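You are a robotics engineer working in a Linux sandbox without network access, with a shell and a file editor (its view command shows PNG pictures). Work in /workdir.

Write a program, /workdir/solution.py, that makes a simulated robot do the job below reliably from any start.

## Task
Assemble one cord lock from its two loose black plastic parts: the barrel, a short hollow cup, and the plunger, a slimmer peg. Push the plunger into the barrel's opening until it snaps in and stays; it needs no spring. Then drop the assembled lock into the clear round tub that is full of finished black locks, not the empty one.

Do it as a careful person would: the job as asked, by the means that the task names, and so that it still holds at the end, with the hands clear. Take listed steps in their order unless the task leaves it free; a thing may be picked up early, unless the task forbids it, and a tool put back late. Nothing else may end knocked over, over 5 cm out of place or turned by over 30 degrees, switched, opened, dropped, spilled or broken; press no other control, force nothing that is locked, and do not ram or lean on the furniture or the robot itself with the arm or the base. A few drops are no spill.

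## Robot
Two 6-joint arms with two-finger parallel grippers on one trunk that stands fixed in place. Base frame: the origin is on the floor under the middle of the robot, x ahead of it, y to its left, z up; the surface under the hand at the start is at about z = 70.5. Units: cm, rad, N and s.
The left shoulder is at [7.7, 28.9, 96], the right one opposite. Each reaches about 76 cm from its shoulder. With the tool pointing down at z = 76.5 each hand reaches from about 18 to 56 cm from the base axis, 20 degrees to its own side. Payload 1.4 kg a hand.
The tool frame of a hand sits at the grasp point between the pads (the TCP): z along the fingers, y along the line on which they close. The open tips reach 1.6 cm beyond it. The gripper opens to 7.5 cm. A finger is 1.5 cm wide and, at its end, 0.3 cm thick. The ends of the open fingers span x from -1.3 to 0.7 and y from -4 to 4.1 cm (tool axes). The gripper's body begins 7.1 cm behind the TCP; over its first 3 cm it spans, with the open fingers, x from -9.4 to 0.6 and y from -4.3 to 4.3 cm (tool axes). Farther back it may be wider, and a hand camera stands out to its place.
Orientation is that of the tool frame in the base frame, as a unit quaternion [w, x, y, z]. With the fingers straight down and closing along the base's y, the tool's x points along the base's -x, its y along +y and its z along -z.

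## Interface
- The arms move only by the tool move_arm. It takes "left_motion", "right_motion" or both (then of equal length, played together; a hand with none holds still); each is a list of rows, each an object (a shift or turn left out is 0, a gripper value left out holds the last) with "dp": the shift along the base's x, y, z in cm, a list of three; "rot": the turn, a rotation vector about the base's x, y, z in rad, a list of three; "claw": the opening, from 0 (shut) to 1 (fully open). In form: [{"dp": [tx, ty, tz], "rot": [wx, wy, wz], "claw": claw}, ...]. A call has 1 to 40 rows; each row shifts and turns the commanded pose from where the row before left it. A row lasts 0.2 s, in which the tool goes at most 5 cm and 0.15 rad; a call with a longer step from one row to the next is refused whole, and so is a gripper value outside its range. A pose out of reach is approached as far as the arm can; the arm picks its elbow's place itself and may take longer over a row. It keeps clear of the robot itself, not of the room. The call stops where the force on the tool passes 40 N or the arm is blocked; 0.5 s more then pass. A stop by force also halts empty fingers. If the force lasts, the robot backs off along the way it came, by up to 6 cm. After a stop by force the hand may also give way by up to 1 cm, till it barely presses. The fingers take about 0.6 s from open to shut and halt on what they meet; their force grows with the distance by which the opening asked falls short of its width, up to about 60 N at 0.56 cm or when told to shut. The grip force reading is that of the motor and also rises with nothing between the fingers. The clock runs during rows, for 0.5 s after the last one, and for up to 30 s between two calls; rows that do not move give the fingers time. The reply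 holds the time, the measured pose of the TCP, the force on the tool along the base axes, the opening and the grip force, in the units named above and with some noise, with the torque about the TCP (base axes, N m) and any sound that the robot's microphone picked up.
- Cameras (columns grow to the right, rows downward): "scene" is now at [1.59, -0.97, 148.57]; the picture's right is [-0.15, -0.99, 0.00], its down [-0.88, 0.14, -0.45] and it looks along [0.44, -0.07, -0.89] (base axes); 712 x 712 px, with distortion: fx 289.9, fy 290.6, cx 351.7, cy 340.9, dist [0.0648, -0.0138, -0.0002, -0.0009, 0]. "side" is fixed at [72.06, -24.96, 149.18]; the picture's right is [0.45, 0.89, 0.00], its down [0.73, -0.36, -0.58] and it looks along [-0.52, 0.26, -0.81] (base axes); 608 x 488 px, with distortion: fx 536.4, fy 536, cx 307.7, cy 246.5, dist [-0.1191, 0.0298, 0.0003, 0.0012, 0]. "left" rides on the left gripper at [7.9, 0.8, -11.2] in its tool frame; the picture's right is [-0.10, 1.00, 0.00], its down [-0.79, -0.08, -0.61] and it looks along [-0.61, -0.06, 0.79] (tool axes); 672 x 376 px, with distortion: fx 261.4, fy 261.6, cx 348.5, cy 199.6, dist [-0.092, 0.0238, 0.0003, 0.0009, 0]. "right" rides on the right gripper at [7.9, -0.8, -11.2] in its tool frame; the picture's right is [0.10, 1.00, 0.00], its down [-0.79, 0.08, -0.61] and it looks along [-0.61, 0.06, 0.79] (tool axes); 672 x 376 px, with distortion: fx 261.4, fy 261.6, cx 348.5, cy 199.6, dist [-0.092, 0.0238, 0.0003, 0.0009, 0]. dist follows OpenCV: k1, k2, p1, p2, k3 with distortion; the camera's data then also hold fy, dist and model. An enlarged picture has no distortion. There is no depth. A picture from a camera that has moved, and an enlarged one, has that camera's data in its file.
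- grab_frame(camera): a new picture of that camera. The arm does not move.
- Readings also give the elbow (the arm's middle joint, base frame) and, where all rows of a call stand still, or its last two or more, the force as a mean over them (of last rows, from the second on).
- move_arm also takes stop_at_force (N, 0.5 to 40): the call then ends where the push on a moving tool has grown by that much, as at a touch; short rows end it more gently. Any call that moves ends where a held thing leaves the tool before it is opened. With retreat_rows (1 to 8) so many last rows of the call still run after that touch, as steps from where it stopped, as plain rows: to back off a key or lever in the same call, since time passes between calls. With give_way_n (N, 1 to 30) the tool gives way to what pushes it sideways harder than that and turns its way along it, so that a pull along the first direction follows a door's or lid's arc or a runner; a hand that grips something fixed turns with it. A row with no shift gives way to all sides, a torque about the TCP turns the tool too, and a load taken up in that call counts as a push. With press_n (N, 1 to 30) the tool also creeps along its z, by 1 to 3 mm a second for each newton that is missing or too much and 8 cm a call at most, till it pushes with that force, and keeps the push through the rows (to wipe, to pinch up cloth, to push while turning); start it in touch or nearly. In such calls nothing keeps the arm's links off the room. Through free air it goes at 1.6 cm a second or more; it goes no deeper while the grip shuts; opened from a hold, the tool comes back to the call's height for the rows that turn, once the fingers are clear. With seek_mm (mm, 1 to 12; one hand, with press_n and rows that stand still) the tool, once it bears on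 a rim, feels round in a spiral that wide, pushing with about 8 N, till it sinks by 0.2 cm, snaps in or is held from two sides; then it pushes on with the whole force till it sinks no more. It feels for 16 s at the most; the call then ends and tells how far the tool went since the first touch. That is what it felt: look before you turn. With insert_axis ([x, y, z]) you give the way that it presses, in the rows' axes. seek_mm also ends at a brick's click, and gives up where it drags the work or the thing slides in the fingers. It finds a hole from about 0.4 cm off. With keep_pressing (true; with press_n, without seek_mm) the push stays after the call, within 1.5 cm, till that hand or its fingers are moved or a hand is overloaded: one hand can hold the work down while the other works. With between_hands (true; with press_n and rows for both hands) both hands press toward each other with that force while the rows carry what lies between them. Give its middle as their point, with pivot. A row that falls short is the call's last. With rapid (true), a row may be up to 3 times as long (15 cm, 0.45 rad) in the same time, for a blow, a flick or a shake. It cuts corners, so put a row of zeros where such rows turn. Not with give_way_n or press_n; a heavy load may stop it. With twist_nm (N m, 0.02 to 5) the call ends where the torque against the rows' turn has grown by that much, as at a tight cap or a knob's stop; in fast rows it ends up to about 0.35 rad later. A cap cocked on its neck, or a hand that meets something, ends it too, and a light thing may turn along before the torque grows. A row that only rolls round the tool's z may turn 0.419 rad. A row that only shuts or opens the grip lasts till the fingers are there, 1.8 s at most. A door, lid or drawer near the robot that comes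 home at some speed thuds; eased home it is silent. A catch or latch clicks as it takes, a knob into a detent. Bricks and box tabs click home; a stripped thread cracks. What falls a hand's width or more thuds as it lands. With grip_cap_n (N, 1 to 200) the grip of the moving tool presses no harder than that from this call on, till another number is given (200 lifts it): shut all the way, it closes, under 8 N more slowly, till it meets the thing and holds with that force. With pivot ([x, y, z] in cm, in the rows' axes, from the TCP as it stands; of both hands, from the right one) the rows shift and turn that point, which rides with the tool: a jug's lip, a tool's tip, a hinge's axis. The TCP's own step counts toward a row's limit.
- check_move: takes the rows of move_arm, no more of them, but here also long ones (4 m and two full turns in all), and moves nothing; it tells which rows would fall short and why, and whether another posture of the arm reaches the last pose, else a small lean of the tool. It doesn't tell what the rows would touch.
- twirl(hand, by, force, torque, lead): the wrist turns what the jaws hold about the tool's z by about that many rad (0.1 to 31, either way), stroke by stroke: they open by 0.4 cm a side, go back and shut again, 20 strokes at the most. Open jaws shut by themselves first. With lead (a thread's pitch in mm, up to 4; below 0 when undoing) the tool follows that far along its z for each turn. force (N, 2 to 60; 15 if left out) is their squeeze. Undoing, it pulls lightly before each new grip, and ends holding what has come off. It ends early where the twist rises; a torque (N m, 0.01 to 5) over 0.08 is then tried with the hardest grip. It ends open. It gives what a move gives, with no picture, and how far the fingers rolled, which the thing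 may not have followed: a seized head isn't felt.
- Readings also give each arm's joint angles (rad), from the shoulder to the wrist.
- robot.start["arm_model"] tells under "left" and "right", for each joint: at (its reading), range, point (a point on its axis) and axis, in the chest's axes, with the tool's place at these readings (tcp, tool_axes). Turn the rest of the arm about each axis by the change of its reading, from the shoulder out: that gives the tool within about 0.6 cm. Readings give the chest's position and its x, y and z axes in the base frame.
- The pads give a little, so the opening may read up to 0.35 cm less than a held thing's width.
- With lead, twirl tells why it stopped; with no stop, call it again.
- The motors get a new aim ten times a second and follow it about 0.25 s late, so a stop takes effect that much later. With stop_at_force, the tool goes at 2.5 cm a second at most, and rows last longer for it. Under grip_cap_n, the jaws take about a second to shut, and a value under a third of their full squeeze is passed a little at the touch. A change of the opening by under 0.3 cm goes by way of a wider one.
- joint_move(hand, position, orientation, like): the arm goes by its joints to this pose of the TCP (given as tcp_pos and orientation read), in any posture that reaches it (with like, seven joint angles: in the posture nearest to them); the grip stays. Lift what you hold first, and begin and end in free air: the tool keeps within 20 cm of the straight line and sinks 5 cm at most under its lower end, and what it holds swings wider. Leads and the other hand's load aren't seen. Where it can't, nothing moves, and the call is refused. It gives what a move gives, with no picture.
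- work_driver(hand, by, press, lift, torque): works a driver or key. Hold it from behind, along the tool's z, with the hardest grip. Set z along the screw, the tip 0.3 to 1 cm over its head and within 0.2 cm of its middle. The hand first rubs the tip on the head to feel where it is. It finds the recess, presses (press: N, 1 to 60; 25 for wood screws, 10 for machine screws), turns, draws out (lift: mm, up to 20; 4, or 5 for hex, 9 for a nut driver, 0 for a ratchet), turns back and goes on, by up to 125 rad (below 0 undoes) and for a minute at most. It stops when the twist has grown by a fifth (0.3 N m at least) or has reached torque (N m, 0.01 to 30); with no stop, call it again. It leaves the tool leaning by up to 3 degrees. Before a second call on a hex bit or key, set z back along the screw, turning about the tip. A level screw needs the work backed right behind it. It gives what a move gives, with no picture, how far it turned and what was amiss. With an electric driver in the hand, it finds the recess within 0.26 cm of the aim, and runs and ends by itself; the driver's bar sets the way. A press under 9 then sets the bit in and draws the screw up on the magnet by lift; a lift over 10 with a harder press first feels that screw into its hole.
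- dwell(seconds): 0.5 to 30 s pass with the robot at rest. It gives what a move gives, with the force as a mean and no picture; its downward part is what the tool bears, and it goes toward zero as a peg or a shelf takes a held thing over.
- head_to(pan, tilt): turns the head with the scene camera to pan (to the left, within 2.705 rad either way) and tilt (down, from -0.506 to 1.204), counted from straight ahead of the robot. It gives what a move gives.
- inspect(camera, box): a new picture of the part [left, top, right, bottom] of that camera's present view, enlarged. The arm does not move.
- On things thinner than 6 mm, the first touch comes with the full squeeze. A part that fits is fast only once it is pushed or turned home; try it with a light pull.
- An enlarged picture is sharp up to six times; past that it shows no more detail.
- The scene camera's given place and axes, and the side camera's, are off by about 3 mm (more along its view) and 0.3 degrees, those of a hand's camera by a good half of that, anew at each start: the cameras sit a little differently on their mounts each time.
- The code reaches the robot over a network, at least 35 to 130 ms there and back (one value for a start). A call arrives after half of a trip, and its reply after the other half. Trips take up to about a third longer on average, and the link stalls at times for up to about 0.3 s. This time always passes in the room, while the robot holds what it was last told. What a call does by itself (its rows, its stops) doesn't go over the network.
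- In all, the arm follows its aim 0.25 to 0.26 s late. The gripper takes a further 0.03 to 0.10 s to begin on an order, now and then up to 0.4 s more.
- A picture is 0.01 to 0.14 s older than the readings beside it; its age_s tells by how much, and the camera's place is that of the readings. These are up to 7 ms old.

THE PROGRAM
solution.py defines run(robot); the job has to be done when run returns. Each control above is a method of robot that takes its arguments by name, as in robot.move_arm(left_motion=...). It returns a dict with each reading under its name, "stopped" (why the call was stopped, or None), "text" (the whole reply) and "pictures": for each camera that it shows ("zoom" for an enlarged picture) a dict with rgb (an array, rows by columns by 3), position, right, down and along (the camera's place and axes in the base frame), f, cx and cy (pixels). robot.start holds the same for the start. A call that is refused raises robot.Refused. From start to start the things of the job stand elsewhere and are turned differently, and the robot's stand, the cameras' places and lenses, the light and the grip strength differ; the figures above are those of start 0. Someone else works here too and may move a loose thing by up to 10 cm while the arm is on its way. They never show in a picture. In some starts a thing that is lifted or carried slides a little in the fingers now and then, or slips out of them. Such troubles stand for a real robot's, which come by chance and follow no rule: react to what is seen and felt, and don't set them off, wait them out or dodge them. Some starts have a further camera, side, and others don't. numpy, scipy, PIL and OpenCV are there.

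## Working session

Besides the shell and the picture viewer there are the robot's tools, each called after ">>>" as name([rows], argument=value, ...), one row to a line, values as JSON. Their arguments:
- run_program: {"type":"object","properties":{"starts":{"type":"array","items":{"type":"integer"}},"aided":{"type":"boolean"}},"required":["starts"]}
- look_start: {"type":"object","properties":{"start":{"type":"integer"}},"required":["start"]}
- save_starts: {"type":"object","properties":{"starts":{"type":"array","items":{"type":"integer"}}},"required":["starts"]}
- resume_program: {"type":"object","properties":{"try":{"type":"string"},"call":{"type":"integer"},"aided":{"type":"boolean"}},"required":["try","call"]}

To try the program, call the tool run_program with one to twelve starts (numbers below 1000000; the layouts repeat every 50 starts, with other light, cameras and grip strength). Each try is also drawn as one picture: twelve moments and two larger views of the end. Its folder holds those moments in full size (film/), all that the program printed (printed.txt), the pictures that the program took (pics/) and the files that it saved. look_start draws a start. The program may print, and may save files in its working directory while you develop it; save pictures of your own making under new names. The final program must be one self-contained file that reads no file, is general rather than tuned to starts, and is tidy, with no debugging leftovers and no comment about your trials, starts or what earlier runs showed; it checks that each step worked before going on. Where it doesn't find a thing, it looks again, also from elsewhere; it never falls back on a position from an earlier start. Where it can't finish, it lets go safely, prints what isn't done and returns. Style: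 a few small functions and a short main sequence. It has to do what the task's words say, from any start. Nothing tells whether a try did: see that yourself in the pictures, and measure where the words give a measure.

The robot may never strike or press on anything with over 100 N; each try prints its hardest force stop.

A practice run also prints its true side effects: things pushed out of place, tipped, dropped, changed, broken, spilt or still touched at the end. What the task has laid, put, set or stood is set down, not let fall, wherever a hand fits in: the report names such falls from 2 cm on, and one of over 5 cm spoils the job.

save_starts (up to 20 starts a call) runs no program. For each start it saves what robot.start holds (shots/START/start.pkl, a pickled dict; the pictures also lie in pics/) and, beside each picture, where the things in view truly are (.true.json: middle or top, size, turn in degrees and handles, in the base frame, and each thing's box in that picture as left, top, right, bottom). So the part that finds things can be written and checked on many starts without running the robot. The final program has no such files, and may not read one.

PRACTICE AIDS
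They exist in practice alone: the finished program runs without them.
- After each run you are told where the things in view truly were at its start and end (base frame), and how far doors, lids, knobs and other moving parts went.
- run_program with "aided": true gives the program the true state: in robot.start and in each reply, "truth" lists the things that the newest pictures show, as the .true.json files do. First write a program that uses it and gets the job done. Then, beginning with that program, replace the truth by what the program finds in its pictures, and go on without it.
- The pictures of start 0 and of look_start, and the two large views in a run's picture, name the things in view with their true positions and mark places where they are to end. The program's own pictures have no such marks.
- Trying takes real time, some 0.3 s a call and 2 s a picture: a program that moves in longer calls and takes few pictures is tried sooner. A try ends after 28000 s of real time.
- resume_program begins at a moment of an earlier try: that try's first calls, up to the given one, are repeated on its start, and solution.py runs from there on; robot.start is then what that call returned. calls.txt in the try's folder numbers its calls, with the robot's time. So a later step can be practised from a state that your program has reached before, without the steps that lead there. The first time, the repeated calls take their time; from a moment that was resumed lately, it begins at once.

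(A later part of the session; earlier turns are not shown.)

View /workdir/v/m0.png

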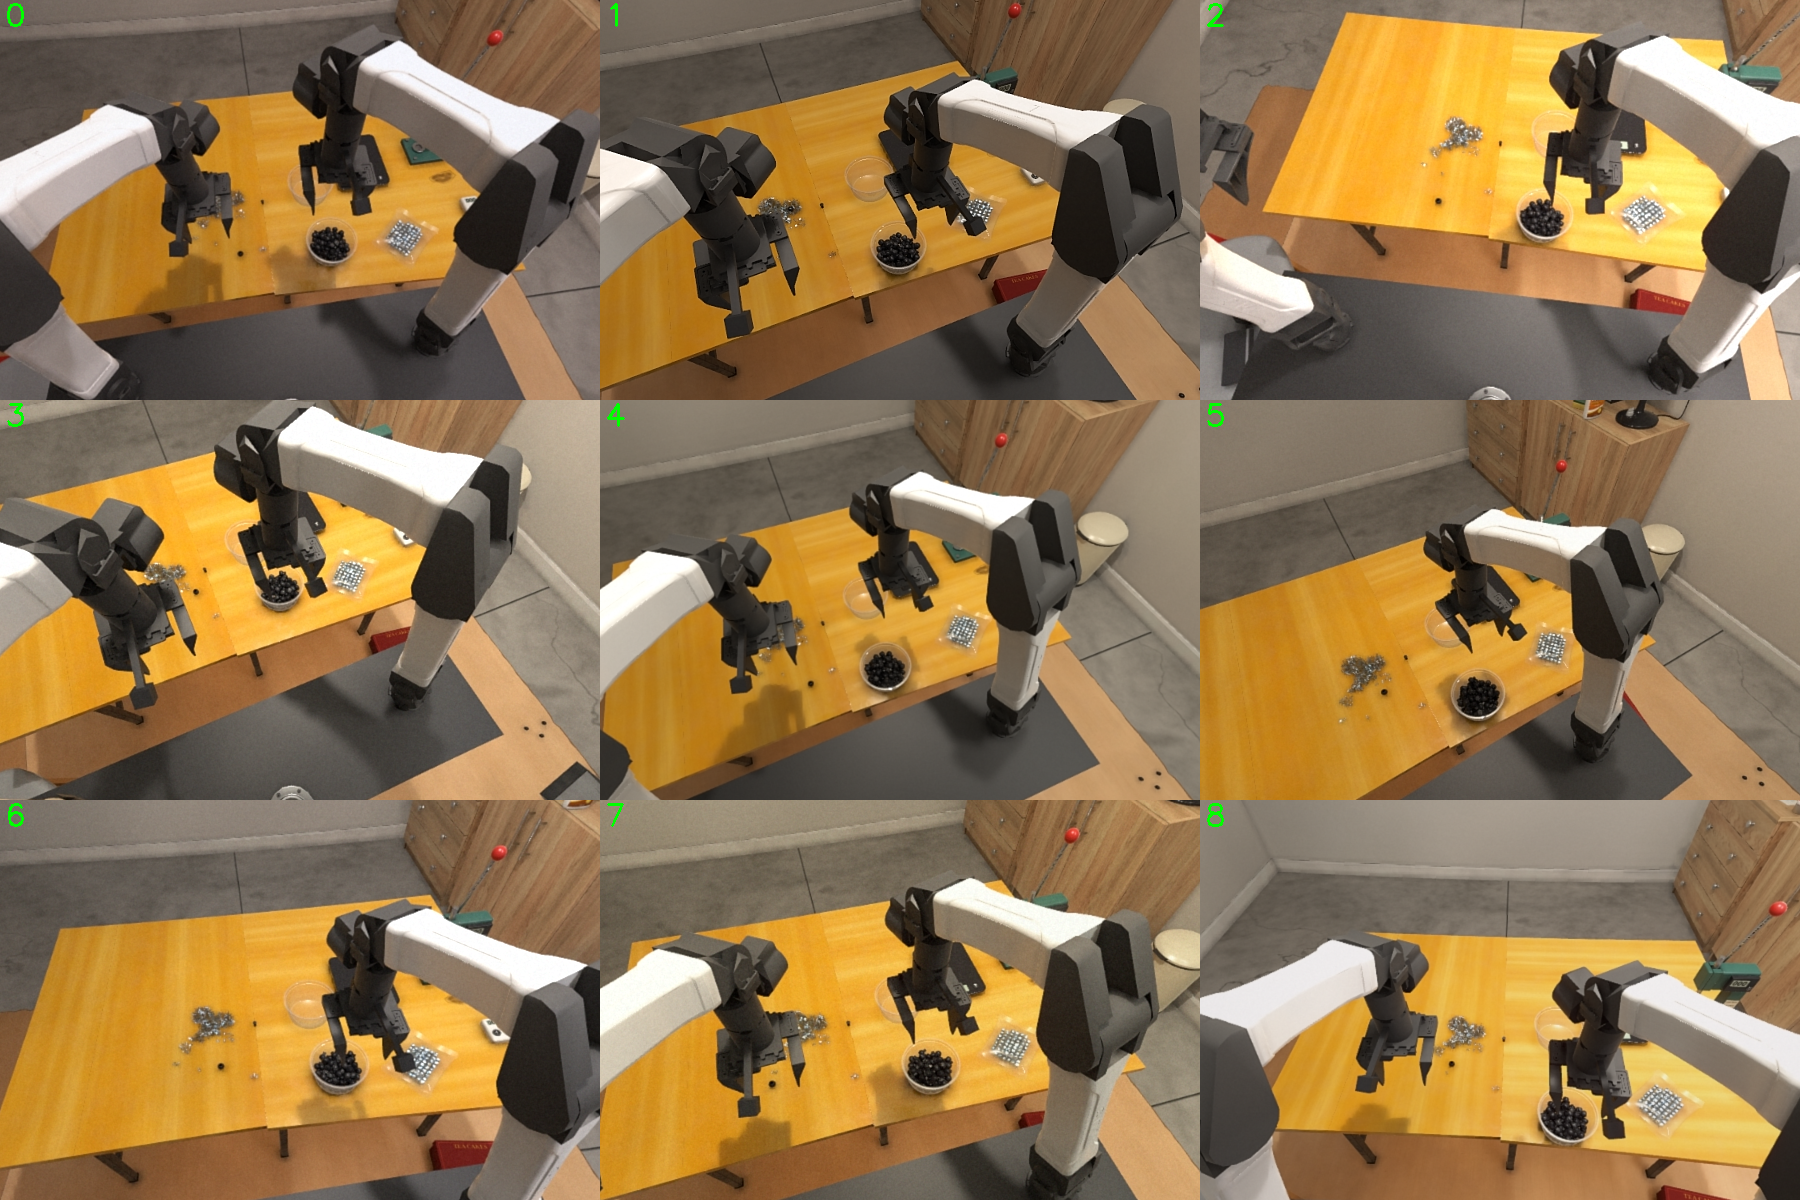

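```bash
cd /workdir; cat > summ.py <<'E'
import pickle, json, glob, numpy as np
for i in range(40):
    s=pickle.load(open(f'shots/{i}/start.pkl','rb'))
    th={}
    for f in glob.glob(f'shots/{i}/pics/*.true.json'):
        for t in json.load(open(f))['things']: th[t['name']]=t
    g=lambda n: th[n]['centre'][:2] if n in th else None
    b,p=g('lock barrel'),g('lock plunger')
    print(i,len(s['pictures']),'B',b,th['lock barrel']['tilt'],'P',p,'T',g('tub of cord locks'),'E',g('empty clear tub'), 'rel', None if p is None else np.round(np.array(b)-p,1), [n for n in th if n not in ('lock barrel','lock plunger','tub of cord locks','empty clear tub','bag of springs','kitchen scale','kitchen scale tare button')])
E
python3 summ.py
```

```text
0 4 B [37.7, 8.3] 0 P [54.5, 0.0] T [35.5, -17.6] E [56.2, -15.5] rel [-16.8   8.3] []
1 4 B [66.6, 3.7] 0 P [64.5, -5.0] T [41.3, -19.6] E [66.2, -20.5] rel [2.1 8.7] []
2 4 B [43.3, 19.8] 0 P [64.5, 5.0] T [40.0, -8.5] E [66.2, -10.5] rel [-21.2  14.8] []
3 4 B [58.0, 4.7] 0 P None T [47.7, -18.1] E None rel None []
4 4 B [36.3, 8.5] 0 P [54.5, 0.0] T [31.3, -12.5] E [56.2, -15.5] rel [-18.2   8.5] []
5 4 B [47.0, 4.2] 0 P [54.5, -5.0] T [31.4, -17.3] E [56.2, -20.5] rel [-7.5  9.2] []
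6 4 B [52.2, 9.8] 0 P [64.5, 0.0] T [45.5, -18.9] E [66.2, -15.5] rel [-12.3   9.8] []
7 4 B [46.5, 16.9] 0 P [59.5, -5.0] T [38.7, -21.6] E [61.2, -20.5] rel [-13.   21.9] []
8 4 B [55.1, 14.3] 0 P [64.5, 0.0] T [39.1, -15.5] E [66.2, -15.5] rel [-9.4 14.3] []
9 4 B [36.0, 9.6] 0 P [59.5, -5.0] T [38.6, -12.1] E [61.2, -20.5] rel [-23.5  14.6] []
10 4 B [46.5, 2.6] 0 P [54.5, 0.0] T [37.2, -10.6] E [56.2, -15.5] rel [-8.   2.6] []
11 4 B [51.2, 7.7] 0 P [59.5, 0.0] T [37.9, -16.4] E [61.2, -15.5] rel [-8.3  7.7] []
12 4 B [34.3, 6.9] 0 P [59.5, 0.0] T [35.0, -11.9] E [61.2, -15.5] rel [-25.2   6.9] []
13 4 B [53.2, 26.4] 0 P [59.5, 5.0] T [39.7, -10.4] E [61.2, -10.5] rel [-6.3 21.4] []
14 4 B [55.9, 10.3] 0 P [54.5, 5.0] T [36.8, -11.6] E [56.2, -10.5] rel [1.4 5.3] []
15 4 B [55.2, 2.4] 0 P [59.5, 0.0] T [46.2, -16.1] E [61.2, -15.5] rel [-4.3  2.4] []
16 4 B [44.7, -7.4] 0 P [59.5, -5.0] T [40.6, -25.1] E [61.2, -20.5] rel [-14.8  -2.4] []
17 4 B [42.4, 20.0] 0 P [59.5, 0.0] T [45.8, -20.7] E [61.2, -15.5] rel [-17.1  20. ] []
18 4 B [50.8, 5.6] 0 P [64.5, 5.0] T [45.9, -10.3] E None rel [-13.7   0.6] []
19 4 B [33.2, 17.6] 0 P [54.5, 0.0] T [31.6, -13.7] E [56.2, -15.5] rel [-21.3  17.6] []
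20 4 B [60.2, 8.4] 0 P [59.5, 0.0] T [39.1, -9.5] E [61.2, -15.5] rel [0.7 8.4] []
21 4 B [38.1, 10.9] 0 P [54.5, -5.0] T [40.0, -15.7] E [56.2, -20.5] rel [-16.4  15.9] []
22 4 B [59.8, 0.0] 0 P [59.5, -5.0] T [38.0, -24.3] E None rel [0.3 5. ] []
23 4 B [51.6, 7.4] 0 P [59.5, -5.0] T [42.5, -14.5] E [61.2, -20.5] rel [-7.9 12.4] []
24 4 B [44.4, 19.3] 0 P [64.5, 0.0] T [42.6, -16.3] E [66.2, -15.5] rel [-20.1  19.3] []
25 4 B [61.2, 9.1] 0 P [59.5, -5.0] T [38.1, -11.5] E [61.2, -20.5] rel [ 1.7 14.1] []
26 4 B [48.7, 2.5] 0 P [59.5, 0.0] T [37.8, -9.2] E [61.2, -15.5] rel [-10.8   2.5] []
27 4 B [55.4, 1.5] 0 P [64.5, 0.0] T [42.8, -10.9] E [66.2, -15.5] rel [-9.1  1.5] []
28 4 B [38.1, 3.6] 0 P [59.5, 0.0] T [43.7, -10.0] E [61.2, -15.5] rel [-21.4   3.6] []
29 4 B [44.0, 4.3] 0 P [54.5, 0.0] T [38.8, -17.1] E [56.2, -15.5] rel [-10.5   4.3] []
30 4 B [47.1, 4.1] 0 P [59.5, 5.0] T [40.4, -10.7] E [61.2, -10.5] rel [-12.4  -0.9] []
31 4 B [48.1, 4.9] 0 P [59.5, 0.0] T [36.1, -14.9] E [61.2, -15.5] rel [-11.4   4.9] []
32 4 B [53.3, 5.0] 0 P [59.5, 0.0] T [43.9, -20.0] E [61.2, -15.5] rel [-6.2  5. ] []
33 4 B [50.9, 8.6] 0 P [59.5, 0.0] T [41.5, -10.1] E [61.2, -15.5] rel [-8.6  8.6] []
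34 4 B [47.7, 15.4] 0 P [54.5, 0.0] T [30.8, -4.8] E [56.2, -15.5] rel [-6.8 15.4] []
35 4 B [41.9, 15.2] 0 P [59.5, 0.0] T [35.6, 0.2] E [61.2, -15.5] rel [-17.6  15.2] []
36 4 B [44.3, 20.6] 0 P [59.5, 5.0] T [43.2, -5.5] E [61.2, -10.5] rel [-15.2  15.6] []
37 4 B [65.2, 15.0] 0 P [64.5, 0.0] T [50.4, -18.0] E [66.2, -15.5] rel [ 0.7 15. ] []
38 4 B [56.5, 7.3] 0 P [59.5, -5.0] T [41.7, -24.4] E [61.2, -20.5] rel [-3.  12.3] []
39 4 B [60.4, 10.7] 0 P [59.5, 0.0] T [37.9, -12.1] E [61.2, -15.5] rel [ 0.9 10.7] []
```

```bash
cd /workdir; cat > kin.py <<'E'
import numpy as np, pickle
from scipy.spatial.transform import Rotation as Rot
from scipy.optimize import least_squares
class Arm:
    def __init__(s,start,hand):
        m=start['arm_model'][hand]
        s.at=np.array(m['at']); s.rng=np.array(m['range']); s.pt=np.array(m['point']); s.ax=np.array(m['axis'])
        s.tcp=np.array(m['tcp']); s.R=np.array(m['tool_axes']).T
        s.c=np.array(start['chest position']); s.idx=[0,1,3,4,5,6]
    def fk(s,q,all=False):
        R=np.eye(3); t=np.zeros(3); pts=[]
        for i in s.idx:
            a=s.ax[i]/np.linalg.norm(s.ax[i])
            pts.append(R@s.pt[i]+t+s.c)
            Ri=Rot.from_rotvec(a*(q[i]-s.at[i])).as_matrix()
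            t=t+R@(s.pt[i]-Ri@s.pt[i]); R=R@Ri
        if all: return pts
        return R@s.tcp+t+s.c, R@s.R
    def ik(s,p,R,q0=None):
        q0=s.at if q0 is None else q0
        def f(x):
            q=np.zeros(7); q[s.idx]=x
            pp,RR=s.fk(q)
            return np.r_[pp-p, 20*Rot.from_matrix(RR@R.T).as_rotvec()]
        r=least_squares(f,np.clip(q0[s.idx],s.rng[s.idx,0]+1e-3,s.rng[s.idx,1]-1e-3),bounds=(s.rng[s.idx,0],s.rng[s.idx,1]))
        q=np.zeros(7); q[s.idx]=r.x
        return q,np.linalg.norm(r.fun)
DOWN=np.diag([-1.,1,-1])
def pose(yaw,tilt):
    return Rot.from_euler('z',yaw).as_matrix()@Rot.from_euler('y',-tilt).as_matrix()@DOWN
if __name__=='__main__':
    np.set_printoptions(precision=2,suppress=True)
    st=pickle.load(open('shots/0/start.pkl','rb'))
    for hand in ('left','right'):
        A=Arm(st,hand)
        print(np.linalg.norm(np.diff(A.pt[A.idx],axis=0),axis=1))
    A=Arm(st,'left')
    for p in ([45,10,71.5],[50,5,71.5],[54.5,0,71.5],[59.5,0,71.5],[64.5,0,71.5],[66.6,3.7,71.5],[64.5,-5,71.5]):
        p=np.array(p); az=np.arctan2(p[1]-30,p[0]-6)
        print(p,np.hypot(p[1]-30,p[0]-6))
        for t in (0,10,20,30,35,40,45,50,60):
            R=pose(az,np.radians(t))
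            q,e=A.ik(p,R)
            if e<0.01: print('  under',t,q,'cam z',(p+R@[7.9,.8,-11.2])[2].round(1))
        for t in (20,30,40,50,60,70):
          for ph in (50,60,70,80):
            R=pose(az+np.radians(ph)+np.pi,-np.radians(t))
            q0=A.at.copy(); q0[6]=1.9
            q,e=A.ik(p,R,q0)
            if e>0.01:
                q0[6]=-1.9; q,e=A.ik(p,R,q0)
            if e<0.01: print('  top',t,ph,q)
E
python3 kin.py
```

```text
[ 4.55 26.4  25.22  8.39  5.3 ]
[ 4.55 26.4  25.23  8.39  5.3 ]
[45.  10.  71.5] 43.829214001622255
  under 0 [0.47 1.13 0.   1.16 0.85 1.57 0.  ] cam z 82.7
  under 10 [0.47 0.97 0.   1.48 0.52 1.57 0.  ] cam z 81.2
  under 20 [0.47 0.85 0.   1.74 0.2  1.57 0.  ] cam z 79.3
  under 30 [ 0.47  0.78  0.    1.96 -0.12  1.57  0.  ] cam z 77.2
  under 35 [ 0.47  0.76  0.    2.06 -0.29  1.57  0.  ] cam z 76.1
  under 40 [ 0.47  0.76  0.    2.15 -0.46  1.57  0.  ] cam z 75.0
  under 45 [ 0.47  0.77  0.    2.22 -0.64  1.57  0.  ] cam z 73.8
  under 50 [ 0.47  0.8   0.    2.29 -0.82  1.57  0.  ] cam z 72.6
  under 60 [ 0.47  0.9   0.    2.38 -1.19  1.57  0.  ] cam z 70.3
  top 20 60 [ 0.69  0.91  0.    1.78  0.35  1.9  -1.9 ]
  top 20 70 [ 0.7   0.96  0.    1.65  0.48  1.92 -1.7 ]
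  top 20 80 [ 0.7   1.02  0.    1.52  0.62  1.92 -1.52]
  top 30 60 [ 0.75  0.94  0.    1.81  0.24  2.08 -1.86]
  top 30 70 [ 0.75  1.01  0.    1.65  0.44  2.09 -1.65]
  top 30 80 [ 0.75  1.09  0.    1.47  0.64  2.09 -1.45]
  top 40 60 [ 0.79  1.    0.    1.82  0.14  2.25 -1.83]
  top 40 70 [ 0.8   1.08  0.    1.63  0.42  2.27 -1.6 ]
  top 40 80 [ 0.8   1.17  0.    1.4   0.69  2.26 -1.38]
  top 50 60 [ 0.83  1.08  0.    1.82  0.05  2.43 -1.83]
  top 50 70 [ 0.84  1.16  0.    1.58  0.42  2.44 -1.55]
  top 50 80 [ 0.83  1.28  0.    1.3   0.78  2.42 -1.29]
  top 60 60 [ 0.86  1.17  0.    1.79 -0.06  2.6  -1.84]
  top 60 70 [ 0.86  1.26  0.    1.5   0.44  2.62 -1.49]
  top 60 80 [ 0.85  1.41  0.    1.15  0.92  2.58 -1.18]
  top 70 60 [ 0.87  1.27  0.    1.76 -0.22  2.77 -1.92]
  top 70 70 [ 0.87  1.38  0.    1.4   0.51  2.79 -1.42]
  top 70 80 [ 0.87  1.6   0.    0.9   1.18  2.73 -1.  ]
[50.   5.  71.5] 50.60632371551998
  under 10 [0.52 1.24 0.   0.91 0.81 1.57 0.  ] cam z 81.2
  under 20 [0.52 1.06 0.   1.3  0.43 1.57 0.  ] cam z 79.3
  under 30 [0.52 0.95 0.   1.58 0.08 1.57 0.  ] cam z 77.2
  under 35 [ 0.52  0.92  0.    1.7  -0.09  1.57  0.  ] cam z 76.1
  under 40 [ 0.52  0.9   0.    1.8  -0.26  1.57  0.  ] cam z 75.0
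  under 45 [ 0.52  0.89  0.    1.89 -0.43  1.57  0.  ] cam z 73.8
  under 50 [ 0.52  0.9   0.    1.97 -0.6   1.57  0.  ] cam z 72.6
  under 60 [ 0.52  0.96  0.    2.08 -0.95  1.57 -0.  ] cam z 70.3
  top 20 60 [ 0.7   1.09  0.    1.36  0.56  1.9  -1.93]
  top 20 70 [ 0.71  1.17  0.    1.2   0.72  1.92 -1.74]
  top 20 80 [ 0.71  1.26  0.    0.99  0.89  1.92 -1.55]
  top 30 60 [ 0.75  1.11  0.    1.42  0.44  2.07 -1.9 ]
  top 30 70 [ 0.76  1.2   0.    1.21  0.66  2.09 -1.7 ]
  top 30 80 [ 0.76  1.33  0.    0.94  0.91  2.09 -1.49]
  top 40 60 [ 0.79  1.15  0.    1.46  0.33  2.24 -1.89]
  top 40 70 [ 0.8   1.26  0.    1.2   0.63  2.27 -1.66]
  top 40 80 [ 0.8   1.42  0.    0.84  0.96  2.26 -1.43]
  top 50 60 [ 0.82  1.21  0.    1.47  0.21  2.42 -1.9 ]
  top 50 70 [ 0.83  1.34  0.    1.16  0.61  2.44 -1.63]
  top 50 80 [ 0.83  1.56  0.    0.67  1.07  2.43 -1.36]
  top 60 60 [ 0.84  1.29  0.    1.46  0.07  2.59 -1.95]
  top 60 70 [ 0.85  1.43  0.    1.09  0.6   2.62 -1.6 ]
  top 70 70 [ 0.86  1.53  0.    0.99  0.61  2.79 -1.58]
[54.5  0.  71.5] 57.02850164610675
  under 20 [0.55 1.42 0.   0.57 0.81 1.57 0.  ] cam z 79.3
  under 30 [0.55 1.18 0.   1.11 0.33 1.57 0.  ] cam z 77.2
  under 35 [0.55 1.12 0.   1.27 0.14 1.57 0.  ] cam z 76.1
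  under 40 [ 0.55  1.08  0.    1.41 -0.04  1.57  0.  ] cam z 75.0
  under 45 [ 0.55  1.05  0.    1.52 -0.22  1.57  0.  ] cam z 73.8
  under 50 [ 0.55  1.04  0.    1.62 -0.39  1.57  0.  ] cam z 72.6
  under 60 [ 0.55  1.07  0.    1.76 -0.73  1.57 -0.  ] cam z 70.3
  top 20 60 [ 0.72  1.38  0.    0.75  0.88  1.9  -1.95]
  top 30 60 [ 0.76  1.36  0.    0.88  0.72  2.07 -1.94]
  top 40 60 [ 0.79  1.37  0.    0.96  0.58  2.24 -1.94]
  top 50 60 [ 0.82  1.41  0.    1.    0.44  2.41 -1.96]
  top 60 60 [ 0.84  1.47  0.    1.01  0.27  2.57 -2.02]
[59.5  0.  71.5] 61.33718285020922
  under 30 [0.51 1.47 0.   0.51 0.64 1.57 0.  ] cam z 77.2
  under 35 [0.51 1.32 0.   0.86 0.36 1.57 0.  ] cam z 76.1
  under 40 [0.51 1.24 0.   1.06 0.14 1.57 0.  ] cam z 75.0
  under 45 [ 0.51  1.19  0.    1.21 -0.05  1.57  0.  ] cam z 73.8
  under 50 [ 0.51  1.17  0.    1.33 -0.23  1.57 -0.  ] cam z 72.6
  under 60 [ 0.51  1.16  0.    1.51 -0.58  1.57 -0.  ] cam z 70.3
[64.5  0.  71.5] 65.74382100243338
  under 45 [ 0.47  1.42  0.    0.74  0.2   1.57 -0.  ] cam z 73.8
  under 50 [ 0.47  1.35  0.    0.94 -0.02  1.57 -0.  ] cam z 72.6
  under 60 [ 0.47  1.3   0.    1.19 -0.39  1.57 -0.  ] cam z 70.3
[66.6  3.7 71.5] 66.06095669909723
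  under 45 [ 0.41  1.44  0.    0.68  0.23  1.57 -0.  ] cam z 73.8
  under 50 [ 0.41  1.36  0.    0.9   0.    1.57 -0.  ] cam z 72.6
  under 60 [ 0.41  1.31  0.    1.16 -0.38  1.57 -0.  ] cam z 70.3
[64.5 -5.  71.5] 68.17074152449862
  under 50 [ 0.54  1.52  0.    0.58  0.17  1.57 -0.  ] cam z 72.6
  under 60 [ 0.54  1.4   0.    0.96 -0.26  1.57 -0.  ] cam z 70.3
```

```bash
cd /workdir; cat > lib0.py <<'E'
import numpy as np, cv2, pickle
from scipy.spatial.transform import Rotation as Rot
np.set_printoptions(precision=3,suppress=True,linewidth=200)
DOWN=np.diag([-1.,1,-1])
def pose(yaw,tilt):
    return Rot.from_euler('z',yaw).as_matrix()@Rot.from_euler('y',-tilt).as_matrix()@DOWN
def q2R(q): return Rot.from_quat([q[1],q[2],q[3],q[0]]).as_matrix()
def project(pic,P):
    d=np.asarray(P,float)-pic['position']
    v=np.stack([d@pic['right'],d@pic['down'],d@pic['along']],-1).reshape(-1,3)
    K=np.array([[pic['f'],0,pic['cx']],[0,pic.get('fy',pic['f']),pic['cy']],[0,0,1]])
    uv,_=cv2.projectPoints(v,np.zeros(3),np.zeros(3),K,np.array(pic.get('dist',np.zeros(5)),float))
    return uv.reshape(np.shape(P)[:-1]+(2,))
class H:
    def __init__(s,robot,side):
        s.r=robot; s.side=side; s.last=robot.start
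        s.p=s.pos(); s.R=s.ori()
    def pos(s): return np.array(s.last[s.side+'_tcp_pos'])
    def ori(s): return q2R(s.last[s.side+'_orientation'])
    def go(s,p=None,R=None,claw=None,step=3.,hold=1,**kw):
        p=s.p if p is None else np.array(p,float); R=s.R if R is None else R
        dp=p-s.p; rv=Rot.from_matrix(R@s.R.T).as_rotvec()
        n=int(max(1,np.ceil(np.linalg.norm(dp)/step),np.ceil(np.linalg.norm(rv)/.12)))
        rows=[{'dp':list(dp/n),'rot':list(rv/n)} for _ in range(n)]+[{'dp':[0,0,0]} for _ in range(hold)]
        if claw is not None:
            for r in rows: r['claw']=claw
        s.last=s.r.move_arm(**{s.side+'_motion':rows},**kw)
        s.p=p; s.R=R
        print(s.side,'go',p,'err',s.pos()-p,'rerr',np.degrees(Rot.from_matrix(s.ori()@R.T).as_rotvec()),'F',s.last[s.side+'_wrist_force'],'w',s.last[s.side+'_gripper_width'],s.last['stopped'],list(s.last.get('pictures',{})))
        return s.last
def truth(r): return {t['name']:t for t in r['truth']} if isinstance(r['truth'],list) else r['truth']
E
cat > body.py <<'E'
def run(robot):
    print(robot.start['truth'])
    L=H(robot,'left')
    B=np.array([37.7,8.3,71.2]); P=np.array([54.5,0,71.2])
    def shots(T,name):
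        r=robot.grab_frame(camera='left'); pic=r['pictures']['left']
        print(r['text'])
        uv=project(pic,T)
        w=56;h=32
        z=robot.inspect(camera='left',box=[uv[0]-w,uv[1]-h,uv[0]+w,uv[1]+h])
        print(z['text']); print({k:(v if k!='rgb' else v.shape) for k,v in z['pictures']['zoom'].items()})
    r=L.go(B+[0,0,3],pose(0,0)); print(r['text'])
    shots(B,'b')
    L.go(B+[3,0,4],pose(0,-.5)); shots(B,'b')
    L.go(B+[0,0,8],pose(0,0))
    L.go(P+[-3,2,8],pose(-.55,.5))
    L.go(P+[-1,.6,2.5],pose(-.55,.5)); shots(P,'p')
    L.go(P+[-3,2,8],pose(-.55,.5))
    L.go(B+[0,0,8],pose(0,0))
E
cat lib0.py body.py > solution.py
```

```text
(no output)
```

>>> run_program(starts=[0], aided=true)

```text
start 0: the program ran to its end; ended at 13 s after 13 calls; force stops 0; side effects: none; picture: runs/003_start0/film.png
truly, at the start (base frame, cm): lock barrel middle [37.7, 8.3, 71.2], turned -54.0 degrees; tub of cord locks middle [35.5, -17.6, 73.8], turned -137.0 degrees; lock plunger middle [54.5, 0.0, 71.2], turned -90.0 degrees; empty clear tub middle [56.2, -15.5, 73.8], turned -90.0 degrees; bag of springs middle [35.4, -40.2, 71.7]
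truly, at the end (base frame, cm): lock barrel middle [37.7, 8.3, 71.2], turned -54.0 degrees; tub of cord locks middle [35.5, -17.6, 73.8], turned -137.0 degrees; lock spring middle [50.1, 6.7, 70.7], turned 43.0 degrees; lock spring coils middle [50.4, 8.6, 70.7], slid to 0.0 (shut 0.0, open 0.7); lock spring coils middle [50.4, 6.3, 70.7], slid to 0.0 (shut 0.0, open 0.7); lock spring middle [50.6, 10.1, 70.7], turned -178.0 degrees; lock spring coils middle [50.6, 10.6, 70.7], slid to 0.0 (shut 0.0, open 0.7); lock spring middle [50.9, 8.5, 70.7], turned -99.0 degrees; lock spring coils middle [50.9, 7.6, 70.7], slid to 0.0 (shut 0.0, open 0.7); lock spring middle [51.1, 7.2, 70.7], turned -160.0 degrees; lock spring coils middle [51.9, 6.2, 70.7], slid to 0.0 (shut 0.0, open 0.7); lock spring middle [52.0, 6.7, 70.7], turned -16.0 degrees; lock spring coils middle [52.6, 8.4, 70.7], slid to 0.0 (shut 0.0, open 0.7); lock spring coils middle [52.6, 7.5, 70.7], slid to 0.0 (shut 0.0, open 0.7); lock spring middle [52.7, 7.0, 70.7], turned -171.0 degrees; lock spring middle [53.1, 8.5, 70.7], turned -72.0 degrees
truly, parts that move: lock spring coils slides from 0 (shut) to 7 (open) mm: 0 at the start, 0 to 0 on the way, 0 at the end
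36.2, -50.6, 72.3]], 'top_z': 73.0}]
left go [37.7  8.3 74.2] err [-0.33 -0.21  0.43] rerr [-0.229  0.115  0.   ] F [-3.6, 2.5, 2.2] w 7.5 None []
time_s: 2.4
left_tcp_pos: [37.37, 8.09, 74.63]
left_orientation: [-0.001, 0.0, 1.0, -0.002]
left_wrist_force: [-3.6, 2.5, 2.2]
left_moment: [0.02, 0.06, 0.03]
left_gripper_width: 7.5
left_grip_force: 0.0
left_joint angles: [0.548, 0.84, 0.0, 1.607, 0.695, 1.567, 0.548]
left_elbow: [24.51, 18.71, 113.6]
right_tcp_pos: [30.39, -13.55, 101.72]
right_orientation: [0.0, -0.003, 1.0, 0.004]
right_wrist_force: [-0.2, -0.5, 0.3]
right_moment: [0.0, 0.0, 0.02]
right_gripper_width: 7.5
right_grip_force: 0.0
right_joint angles: [0.517, 0.236, 0.0, 1.414, 1.489, 1.564, 0.511]
right_elbow: [13.08, -25.99, 121.69]
left joints allow a turn about the tool's z of: [2.618, -1.396]
chest position: [0.01, 0.0, 95.98]
chest axes: [[1.0, 0.0, 0.0], [0.0, 1.0, 0.0], [0.0, 0.0, 1.0]]
head pan, tilt: [-0.155, 1.107]
taken
5.83 times; it has an f, cx and cy of its own
{'position': array([29.46,  8.93, 85.86]), 'right': array([ 0.099,  0.995, -0.006]), 'down': array([ 0.788, -0.074,  0.612]), 'along': array([ 0.608, -0.065, -0.791]), 'f': 1524.7, 'cx': 310.1, 'cy': 413.3, 'age_s': 0.1, 'rgb': (378, 672, 3)}
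left go [40.7  8.3 75.2] err [-0.39 -0.13  0.17] rerr [-0.057 -4.994 -0.222] F [-0.4, -0.9, 0.9] w 7.5 None []
taken
5.76 times; it has an f, cx and cy of its own
{'position': array([37.58,  8.98, 88.8 ]), 'right': array([ 0.095,  0.995, -0.041]), 'down': array([ 0.966, -0.082,  0.245]), 'along': array([ 0.24 , -0.063, -0.969]), 'f': 1505.2, 'cx': 331.1, 'cy': 555.3, 'age_s': 0.123, 'rgb': (378, 672, 3)}
left go [37.7  8.3 79.2] err [-0.66  0.06 -0.49] rerr [-0.229 -3.208 -0.115] F [4.3, -2.0, -0.8] w 7.5 None []
left go [51.5  2.  79.2] err [-0.69 -0.05  0.05] rerr [-1.539 -3.466  0.354] F [-8.5, 5.2, 2.3] w 7.5 None []
left go [53.5  0.6 73.7] err [-0.65 -0.02  0.17] rerr [-1.948 -3.381  0.108] F [-3.8, 3.3, 2.1] w 7.5 None []
taken
5.82 times; it has an f, cx and cy of its own
{'position': array([42.36,  7.87, 79.08]), 'right': array([0.59 , 0.806, 0.052]), 'down': array([ 0.243, -0.239,  0.94 ]), 'along': array([ 0.77 , -0.541, -0.337]), 'f': 1522.5, 'cx': 298.0, 'cy': 431.1, 'age_s': 0.127, 'rgb': (378, 672, 3)}
left go [51.5  2.  79.2] err [-0.46 -0.21 -0.73] rerr [-2.054 -3.351  0.08 ] F [5.5, -4.5, -2.4] w 7.5 None []
left go [37.7  8.3 79.2] err [-0.42  0.05 -0.58] rerr [ 0.573 -3.898 -0.688] F [2.5, -2.0, -0.9] w 7.5 None []
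```

```bash
cd /workdir; ls -R runs/003_start0; cat runs/003_start0/calls.txt; head -c 2500 runs/003_start0/printed.txt
```

```text
runs/003_start0:
calls.txt
film
film.png
pics
printed.txt
solution.py

runs/003_start0/film:
00_0s.png
01_0s.png
02_6s.png
03_6s.png
04_6s.png
05_6s.png
06_11s.png
07_11s.png
08_11s.png
09_11s.png
10_13s.png
11_13s.png

runs/003_start0/pics:
000_left.json
000_left.png
000_right.json
000_right.png
000_scene.json
000_scene.png
000_side.json
000_side.png
002_left.json
002_left.png
003_zoom.json
003_zoom.png
005_left.json
005_left.png
006_zoom.json
006_zoom.png
011_left.json
011_left.png
012_zoom.json
012_zoom.png
1 2.4 s move_arm
2 2.5 s grab_frame
3 2.5 s inspect
4 4.1 s move_arm
5 4.2 s grab_frame
6 4.2 s inspect
7 6.0 s move_arm
8 8.2 s move_arm
9 9.6 s move_arm
10 9.7 s grab_frame
11 9.7 s inspect
12 11.1 s move_arm
13 13.3 s move_arm
[{'name': 'lock barrel', 'centre': [37.7, 8.3, 71.2], 'size': [1.8, 1.8, 1.5], 'yaw': -54.0, 'tilt': 0, 'foot_top_z': [70.5, 72.0]}, {'name': 'tub of cord locks', 'centre': [35.5, -17.6, 73.8], 'size': [13.4, 13.1, 6.6], 'yaw': -137.0, 'tilt': 0, 'foot_top_z': [70.5, 77.1]}, {'name': 'lock plunger', 'centre': [54.5, 0.0, 71.2], 'size': [1.1, 1.0, 1.5], 'yaw': -90.0, 'tilt': 0, 'foot_top_z': [70.5, 72.0]}, {'name': 'empty clear tub', 'centre': [56.2, -15.5, 73.8], 'size': [13.4, 13.1, 6.6], 'yaw': -90.0, 'tilt': 0, 'foot_top_z': [70.5, 77.1]}, {'name': 'bag of springs', 'centre': [35.4, -40.2, 71.7], 'corners': [[45.6, -42.1, 72.3], [34.6, -29.8, 72.3], [25.1, -38.3, 72.2], [36.2, -50.6, 72.3]], 'top_z': 73.0}]
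left go [37.7  8.3 74.2] err [-0.33 -0.21  0.43] rerr [-0.229  0.115  0.   ] F [-3.6, 2.5, 2.2] w 7.5 None []
time_s: 2.4
left_tcp_pos: [37.37, 8.09, 74.63]
left_orientation: [-0.001, 0.0, 1.0, -0.002]
left_wrist_force: [-3.6, 2.5, 2.2]
left_moment: [0.02, 0.06, 0.03]
left_gripper_width: 7.5
left_grip_force: 0.0
left_joint angles: [0.548, 0.84, 0.0, 1.607, 0.695, 1.567, 0.548]
left_elbow: [24.51, 18.71, 113.6]
right_tcp_pos: [30.39, -13.55, 101.72]
right_orientation: [0.0, -0.003, 1.0, 0.004]
right_wrist_force: [-0.2, -0.5, 0.3]
right_moment: [0.0, 0.0, 0.02]
right_gripper_width: 7.5
right_grip_force: 0.0
right_joint angles: [0.517, 0.236, 0.0, 1.414, 1.489, 1.564, 0.511]
right_elbow: [13.08, -25.99, 121.69]
left joints allow a turn about the tool's z of: [2.618, -1.396]
chest position: [0.01, 0.0, 95.98]
chest axes: [[1.0, 0.0, 0.0], [0.0, 1.0, 0.0], [0.0, 0.0, 1.0]]
head pan, tilt: [-0.155, 1.107]
taken
5.83 times; it has an f, cx and cy of its own
{'position': array([29.46,  8.93, 85.86]), 'right': array([ 0.099,  0.995, -0.006]), 'down': array([ 0.788, -0.074,  0.612]), 'along': array([ 0.608, -0.065, -0.791]), 'f': 1524.7, 'cx': 310.1, 'cy': 413.3, 'age_s': 0.1, 'rgb': (378, 672, 3)}
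left go [40.7  8.3 75.2] err [-0.39 -0.13  0.17] rerr [-0.057 -4.994 -0.222] F [-0.4, -0.9, 0.9] w 7.5 None []
taken
5.76 times; it has an f, cx and cy of its own
{'position': array([37.58,  8.98, 88.8 ]), 'right': array([ 0.095,  0.995, -0.041]), 'down': array([ 0.966, -0.082,  0.245]), 'along': array([ 0.24 , -0.063, -0.969]), 'f': 1505.2, 'cx': 331.1, 'cy': 555.3, 'age_s': 0.123, 'rgb': (378, 672, 3)}
left go [37.7  8.3 79.2] err [-0.66  0.06 -0.49] rerr [-0.229 -3.208 -0.115] F [4.3, -2.0, -0.8] w 7.5 None []
left go [51.5  2.  79.2] err [-0.69 -0.05  0.05] rerr
```

View /workdir/runs/003_start0/film.png

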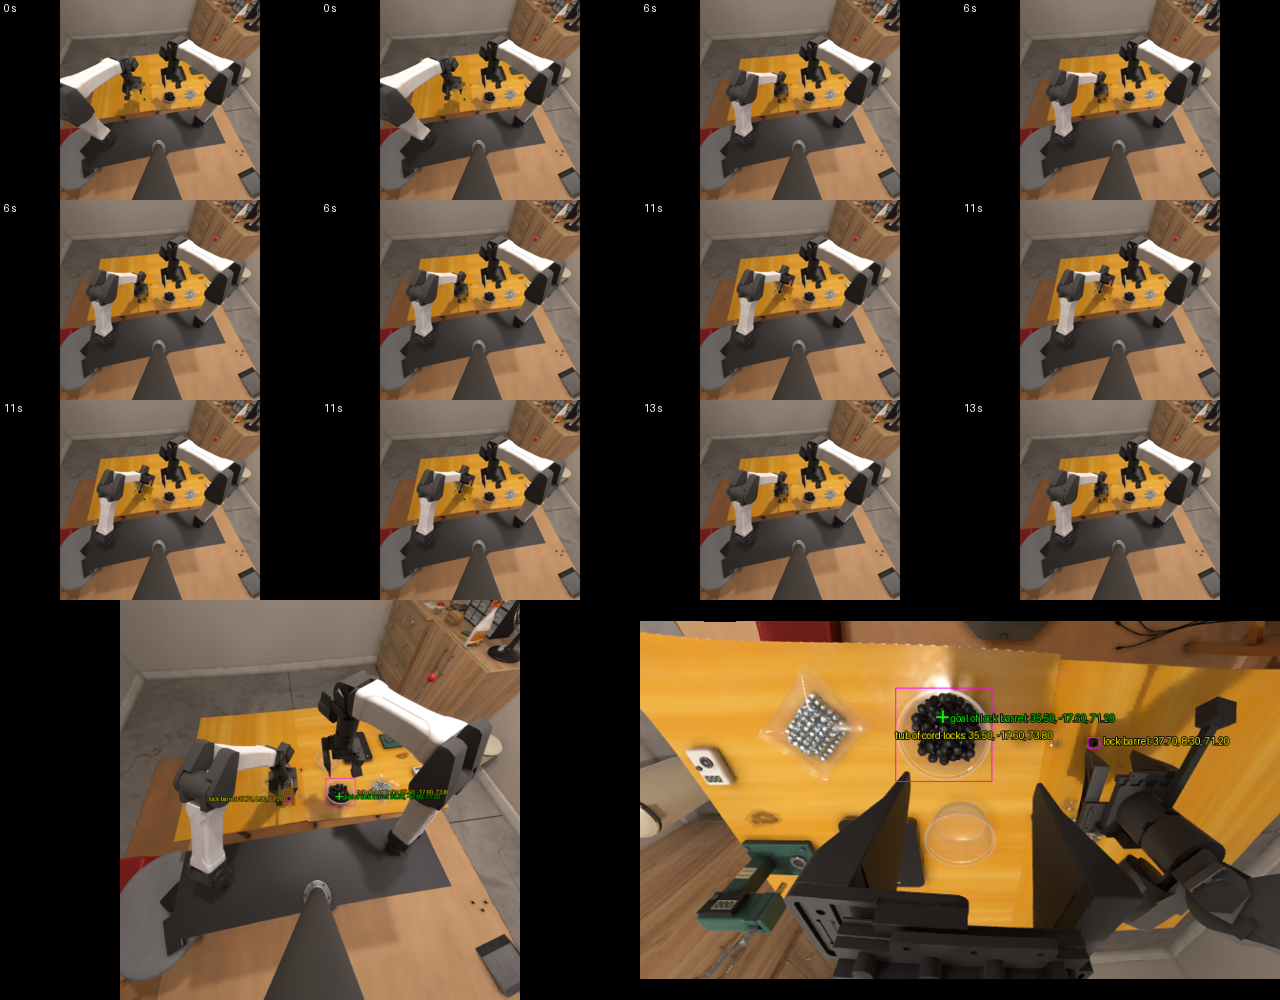

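```bash
cd /workdir; cat > tile.py <<'E'
import sys, cv2, numpy as np, os
def tile(files,out,cols=2,gamma=1.0,scale=1.0):
    ims=[]
    for f in files:
        im=cv2.imread(f)
        if gamma!=1: im=(255*(im/255.)**gamma).astype(np.uint8)
        if scale!=1: im=cv2.resize(im,None,fx=scale,fy=scale,interpolation=cv2.INTER_AREA)
        cv2.putText(im,os.path.basename(f)[:-4],(4,14),0,.5,(0,255,0),1); ims.append(im)
    h=max(i.shape[0] for i in ims); w=max(i.shape[1] for i in ims)
    rows=(len(ims)+cols-1)//cols
    M=np.zeros((rows*h,cols*w,3),np.uint8)
    for k,im in enumerate(ims): M[k//cols*h:k//cols*h+im.shape[0],k%cols*w:k%cols*w+im.shape[1]]=im
    cv2.imwrite(out,M)
if __name__=='__main__':
    tile(sys.argv[5:],sys.argv[1],int(sys.argv[2]),float(sys.argv[3]),float(sys.argv[4]))
E
python3 tile.py v/a.png 2 0.7 1 runs/003_start0/pics/00[2-9]*.png runs/003_start0/pics/01*.png
```

```text
(no output)
```

View /workdir/v/a.png

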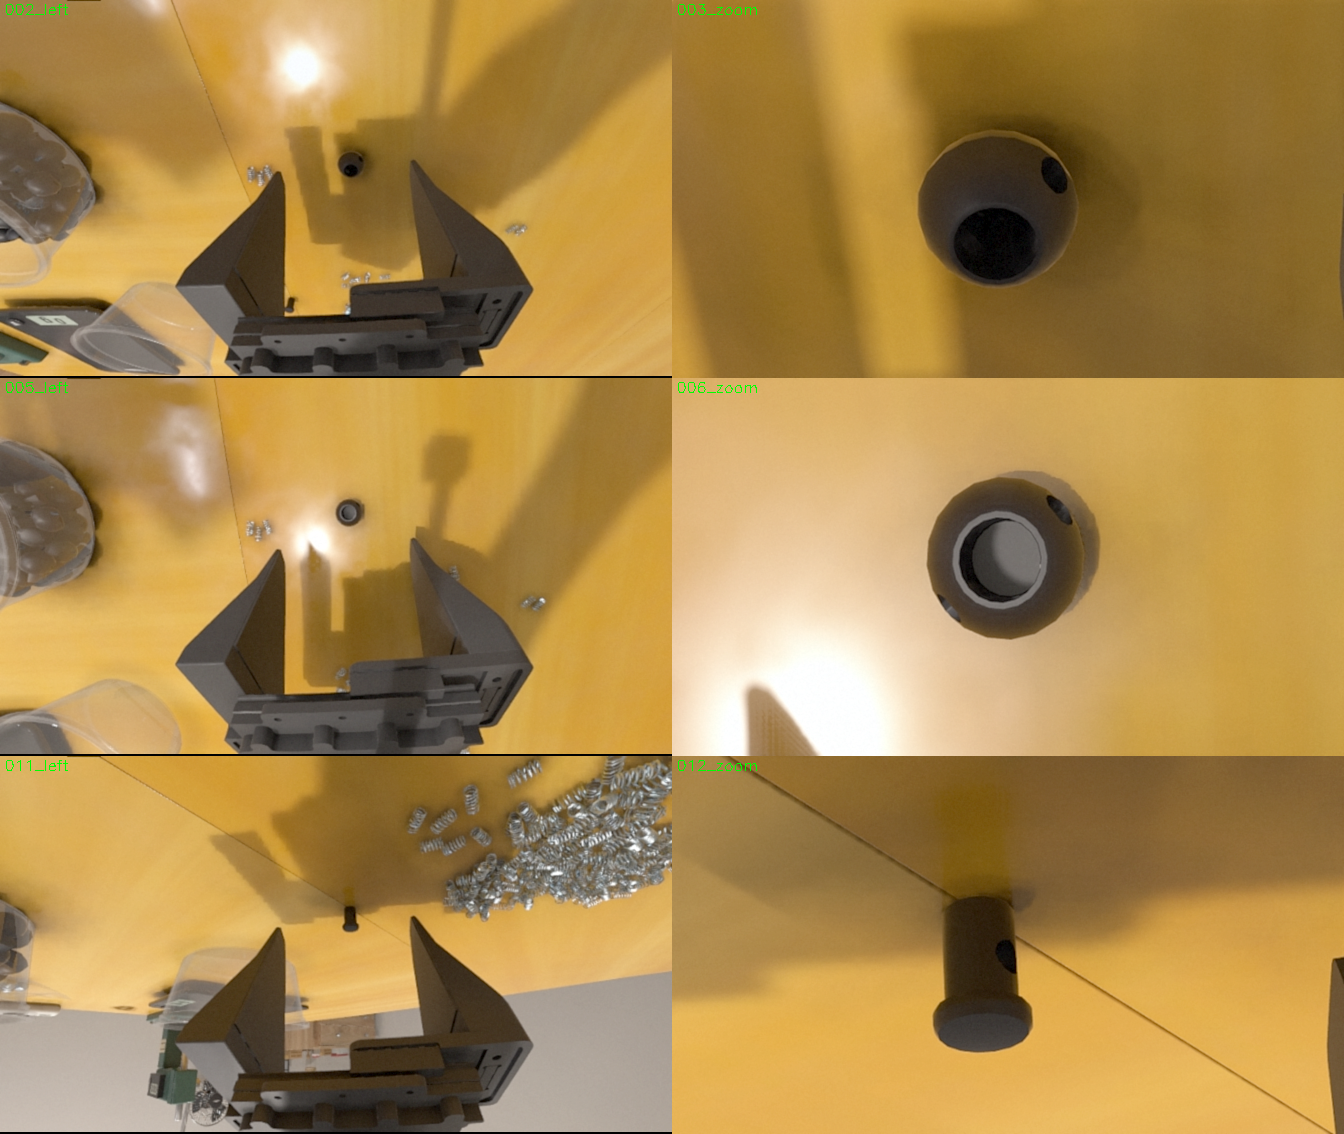

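```bash
cd /workdir; cat > body.py <<'E'
def run(robot):
    L=H(robot,'left')
    B=np.array([45,8.3,76])
    log=[]
    def rec(tag):
        r=L.last
        log.append((tag,L.p.copy(),L.R.copy(),{k:v for k,v in r.items() if k not in('pictures',)}))
    r=L.go(B,pose(-.5,0)); print(r['text'][-400:]); rec('a')
    for t in (.3,.6,.3,.6):
        r=L.go(B,pose(-.5,t)); print(r['text'][-300:]); rec('t')
    for i in range(3):
        r=L.go(B,hold=3); rec('h')
    for ax in range(3):
        for s in [1]*8+[-1]*16+[1]*8:
            d=np.zeros(3); d[ax]=.1*s
            L.go(L.p+d); rec('s%d'%ax)
    print(L.last['text'])
    L.go(B,claw=0,hold=5)
    r=robot.grab_frame(camera='left')
    robot.inspect(camera='left',box=[292,130,404,194])
    robot.inspect(camera='left',box=[236,100,460,228])
    pickle.dump(log,open('log.pkl','wb'))
E
cat lib0.py body.py > solution.py
```

```text
(no output)
```

>>> run_program(starts=[0])

```text
start 0: the program ran to its end; ended at 109 s after 108 calls; force stops 0; side effects: none; picture: runs/004_start0/film.png
truly, at the start (base frame, cm): lock barrel middle [37.7, 8.3, 71.2], turned -54.0 degrees; tub of cord locks middle [35.5, -17.6, 73.8], turned -137.0 degrees; lock plunger middle [54.5, 0.0, 71.2], turned -90.0 degrees; empty clear tub middle [56.2, -15.5, 73.8], turned -90.0 degrees; bag of springs middle [35.4, -40.2, 71.7]
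truly, at the end (base frame, cm): lock barrel middle [37.7, 8.3, 71.2], turned -54.0 degrees; tub of cord locks middle [35.5, -17.6, 73.8], turned -137.0 degrees; lock spring coils middle [50.4, 8.6, 70.7], slid to 0.0 (shut 0.0, open 0.7); lock spring middle [50.1, 6.7, 70.7], turned 43.0 degrees; lock spring coils middle [50.4, 6.3, 70.7], slid to 0.0 (shut 0.0, open 0.7); lock spring middle [50.6, 10.1, 70.7], turned -178.0 degrees; lock spring middle [50.9, 8.5, 70.7], turned -99.0 degrees; lock spring coils middle [50.9, 7.6, 70.7], slid to 0.0 (shut 0.0, open 0.7); lock spring coils middle [50.6, 10.6, 70.7], slid to 0.0 (shut 0.0, open 0.7); lock spring middle [51.1, 7.2, 70.7], turned -160.0 degrees; lock spring middle [42.2, 15.3, 70.7], turned 110.0 degrees; lock spring coils middle [42.7, 15.4, 70.7], slid to 0.0 (shut 0.0, open 0.7); lock spring coils middle [51.9, 6.2, 70.7], slid to 0.0 (shut 0.0, open 0.7); lock spring middle [52.0, 6.7, 70.7], turned -16.0 degrees; lock spring coils middle [52.6, 8.4, 70.7], slid to 0.0 (shut 0.0, open 0.7); lock spring coils middle [52.6, 7.5, 70.7], slid to 0.0 (shut 0.0, open 0.7)
truly, parts that move: lock spring coils slides from 0 (shut) to 7 (open) mm: 0 at the start, 0 to 0 on the way, 0 at the end
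52] F [-0.3, 0.6, 1.3] w 7.5 None []
left go [45.   8.3 75.7] err [ 0.14 -0.12  0.43] rerr [-0.137 -0.402  0.161] F [-0.3, 0.1, 1.7] w 7.5 None []
left go [45.   8.3 75.6] err [ 0.14 -0.12  0.53] rerr [-0.11  -0.296  0.152] F [-0.2, -0.6, 1.2] w 7.5 None []
left go [45.   8.3 75.5] err [ 0.13 -0.13  0.55] rerr [-0.11  -0.296  0.152] F [0.1, -0.4, 2.5] w 7.5 None []
left go [45.   8.3 75.4] err [ 0.15 -0.12  0.53] rerr [-0.11  -0.296  0.152] F [0.4, -1.1, 2.3] w 7.5 None []
left go [45.   8.3 75.3] err [ 0.12 -0.13  0.52] rerr [-0.11  -0.296  0.152] F [-0.8, -0.1, 1.6] w 7.5 None []
left go [45.   8.3 75.2] err [ 0.13 -0.14  0.54] rerr [-0.11  -0.296  0.152] F [-0.3, -0.6, 1.9] w 7.5 None []
left go [45.   8.3 75.3] err [ 0.12 -0.15  0.44] rerr [-0.077 -0.304  0.046] F [0.3, 0.0, 0.9] w 7.5 None []
left go [45.   8.3 75.4] err [ 0.12 -0.15  0.34] rerr [-0.077 -0.304  0.046] F [-0.2, -0.4, 1.2] w 7.5 None []
left go [45.   8.3 75.5] err [ 0.11 -0.15  0.24] rerr [-0.077 -0.304  0.046] F [0.2, -0.1, 0.8] w 7.5 None []
left go [45.   8.3 75.6] err [ 0.11 -0.15  0.15] rerr [-0.077 -0.304  0.046] F [1.0, -0.2, -0.3] w 7.5 None []
left go [45.   8.3 75.7] err [ 0.08 -0.13  0.04] rerr [-0.05  -0.198  0.038] F [0.9, -1.1, -0.8] w 7.5 None []
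left go [45.   8.3 75.8] err [ 0.07 -0.04 -0.09] rerr [ 0.031 -0.184  0.204] F [-1.3, -0.1, 0.5] w 7.5 None []
left go [45.   8.3 75.9] err [ 0.01 -0.05 -0.2 ] rerr [ 0.059 -0.078  0.196] F [2.2, -0.4, -0.7] w 7.5 None []
left go [45.   8.3 76. ] err [-0.04  0.   -0.33] rerr [0.113 0.135 0.179] F [1.2, -0.7, -2.0] w 7.5 None []
time_s: 106.4
left_tcp_pos: [44.96, 8.3, 75.67]
left_orientation: [0.285, 0.235, 0.926, -0.072]
left_wrist_force: [1.2, -0.7, -2.0]
left_moment: [-0.02, -0.03, 0.03]
left_gripper_width: 7.5
left_grip_force: 0.1
left_joint angles: [0.51, 0.654, 0.0, 2.005, -0.115, 1.58, 0.01]
left_elbow: [21.81, 21.21, 117.0]
right_tcp_pos: [30.39, -13.55, 101.72]
right_orientation: [0.0, -0.003, 1.0, 0.004]
right_wrist_force: [-0.1, -1.1, 0.2]
right_moment: [0.0, -0.01, 0.01]
right_gripper_width: 7.5
right_grip_force: 0.1
right_joint angles: [0.517, 0.236, 0.0, 1.414, 1.489, 1.564, 0.511]
right_elbow: [13.08, -25.99, 121.69]
left joints allow a turn about the tool's z of: [2.094, -2.094]
chest position: [0.01, 0.0, 95.98]
chest axes: [[1.0, 0.0, 0.0], [0.0, 1.0, 0.0], [0.0, 0.0, 1.0]]
head pan, tilt: [-0.155, 1.107]
left go [45.   8.3 76. ] err [-0.14 -0.02 -0.36] rerr [0.314 0.344 0.116] F [1.8, 0.2, -2.2] w 0.0 None []
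```

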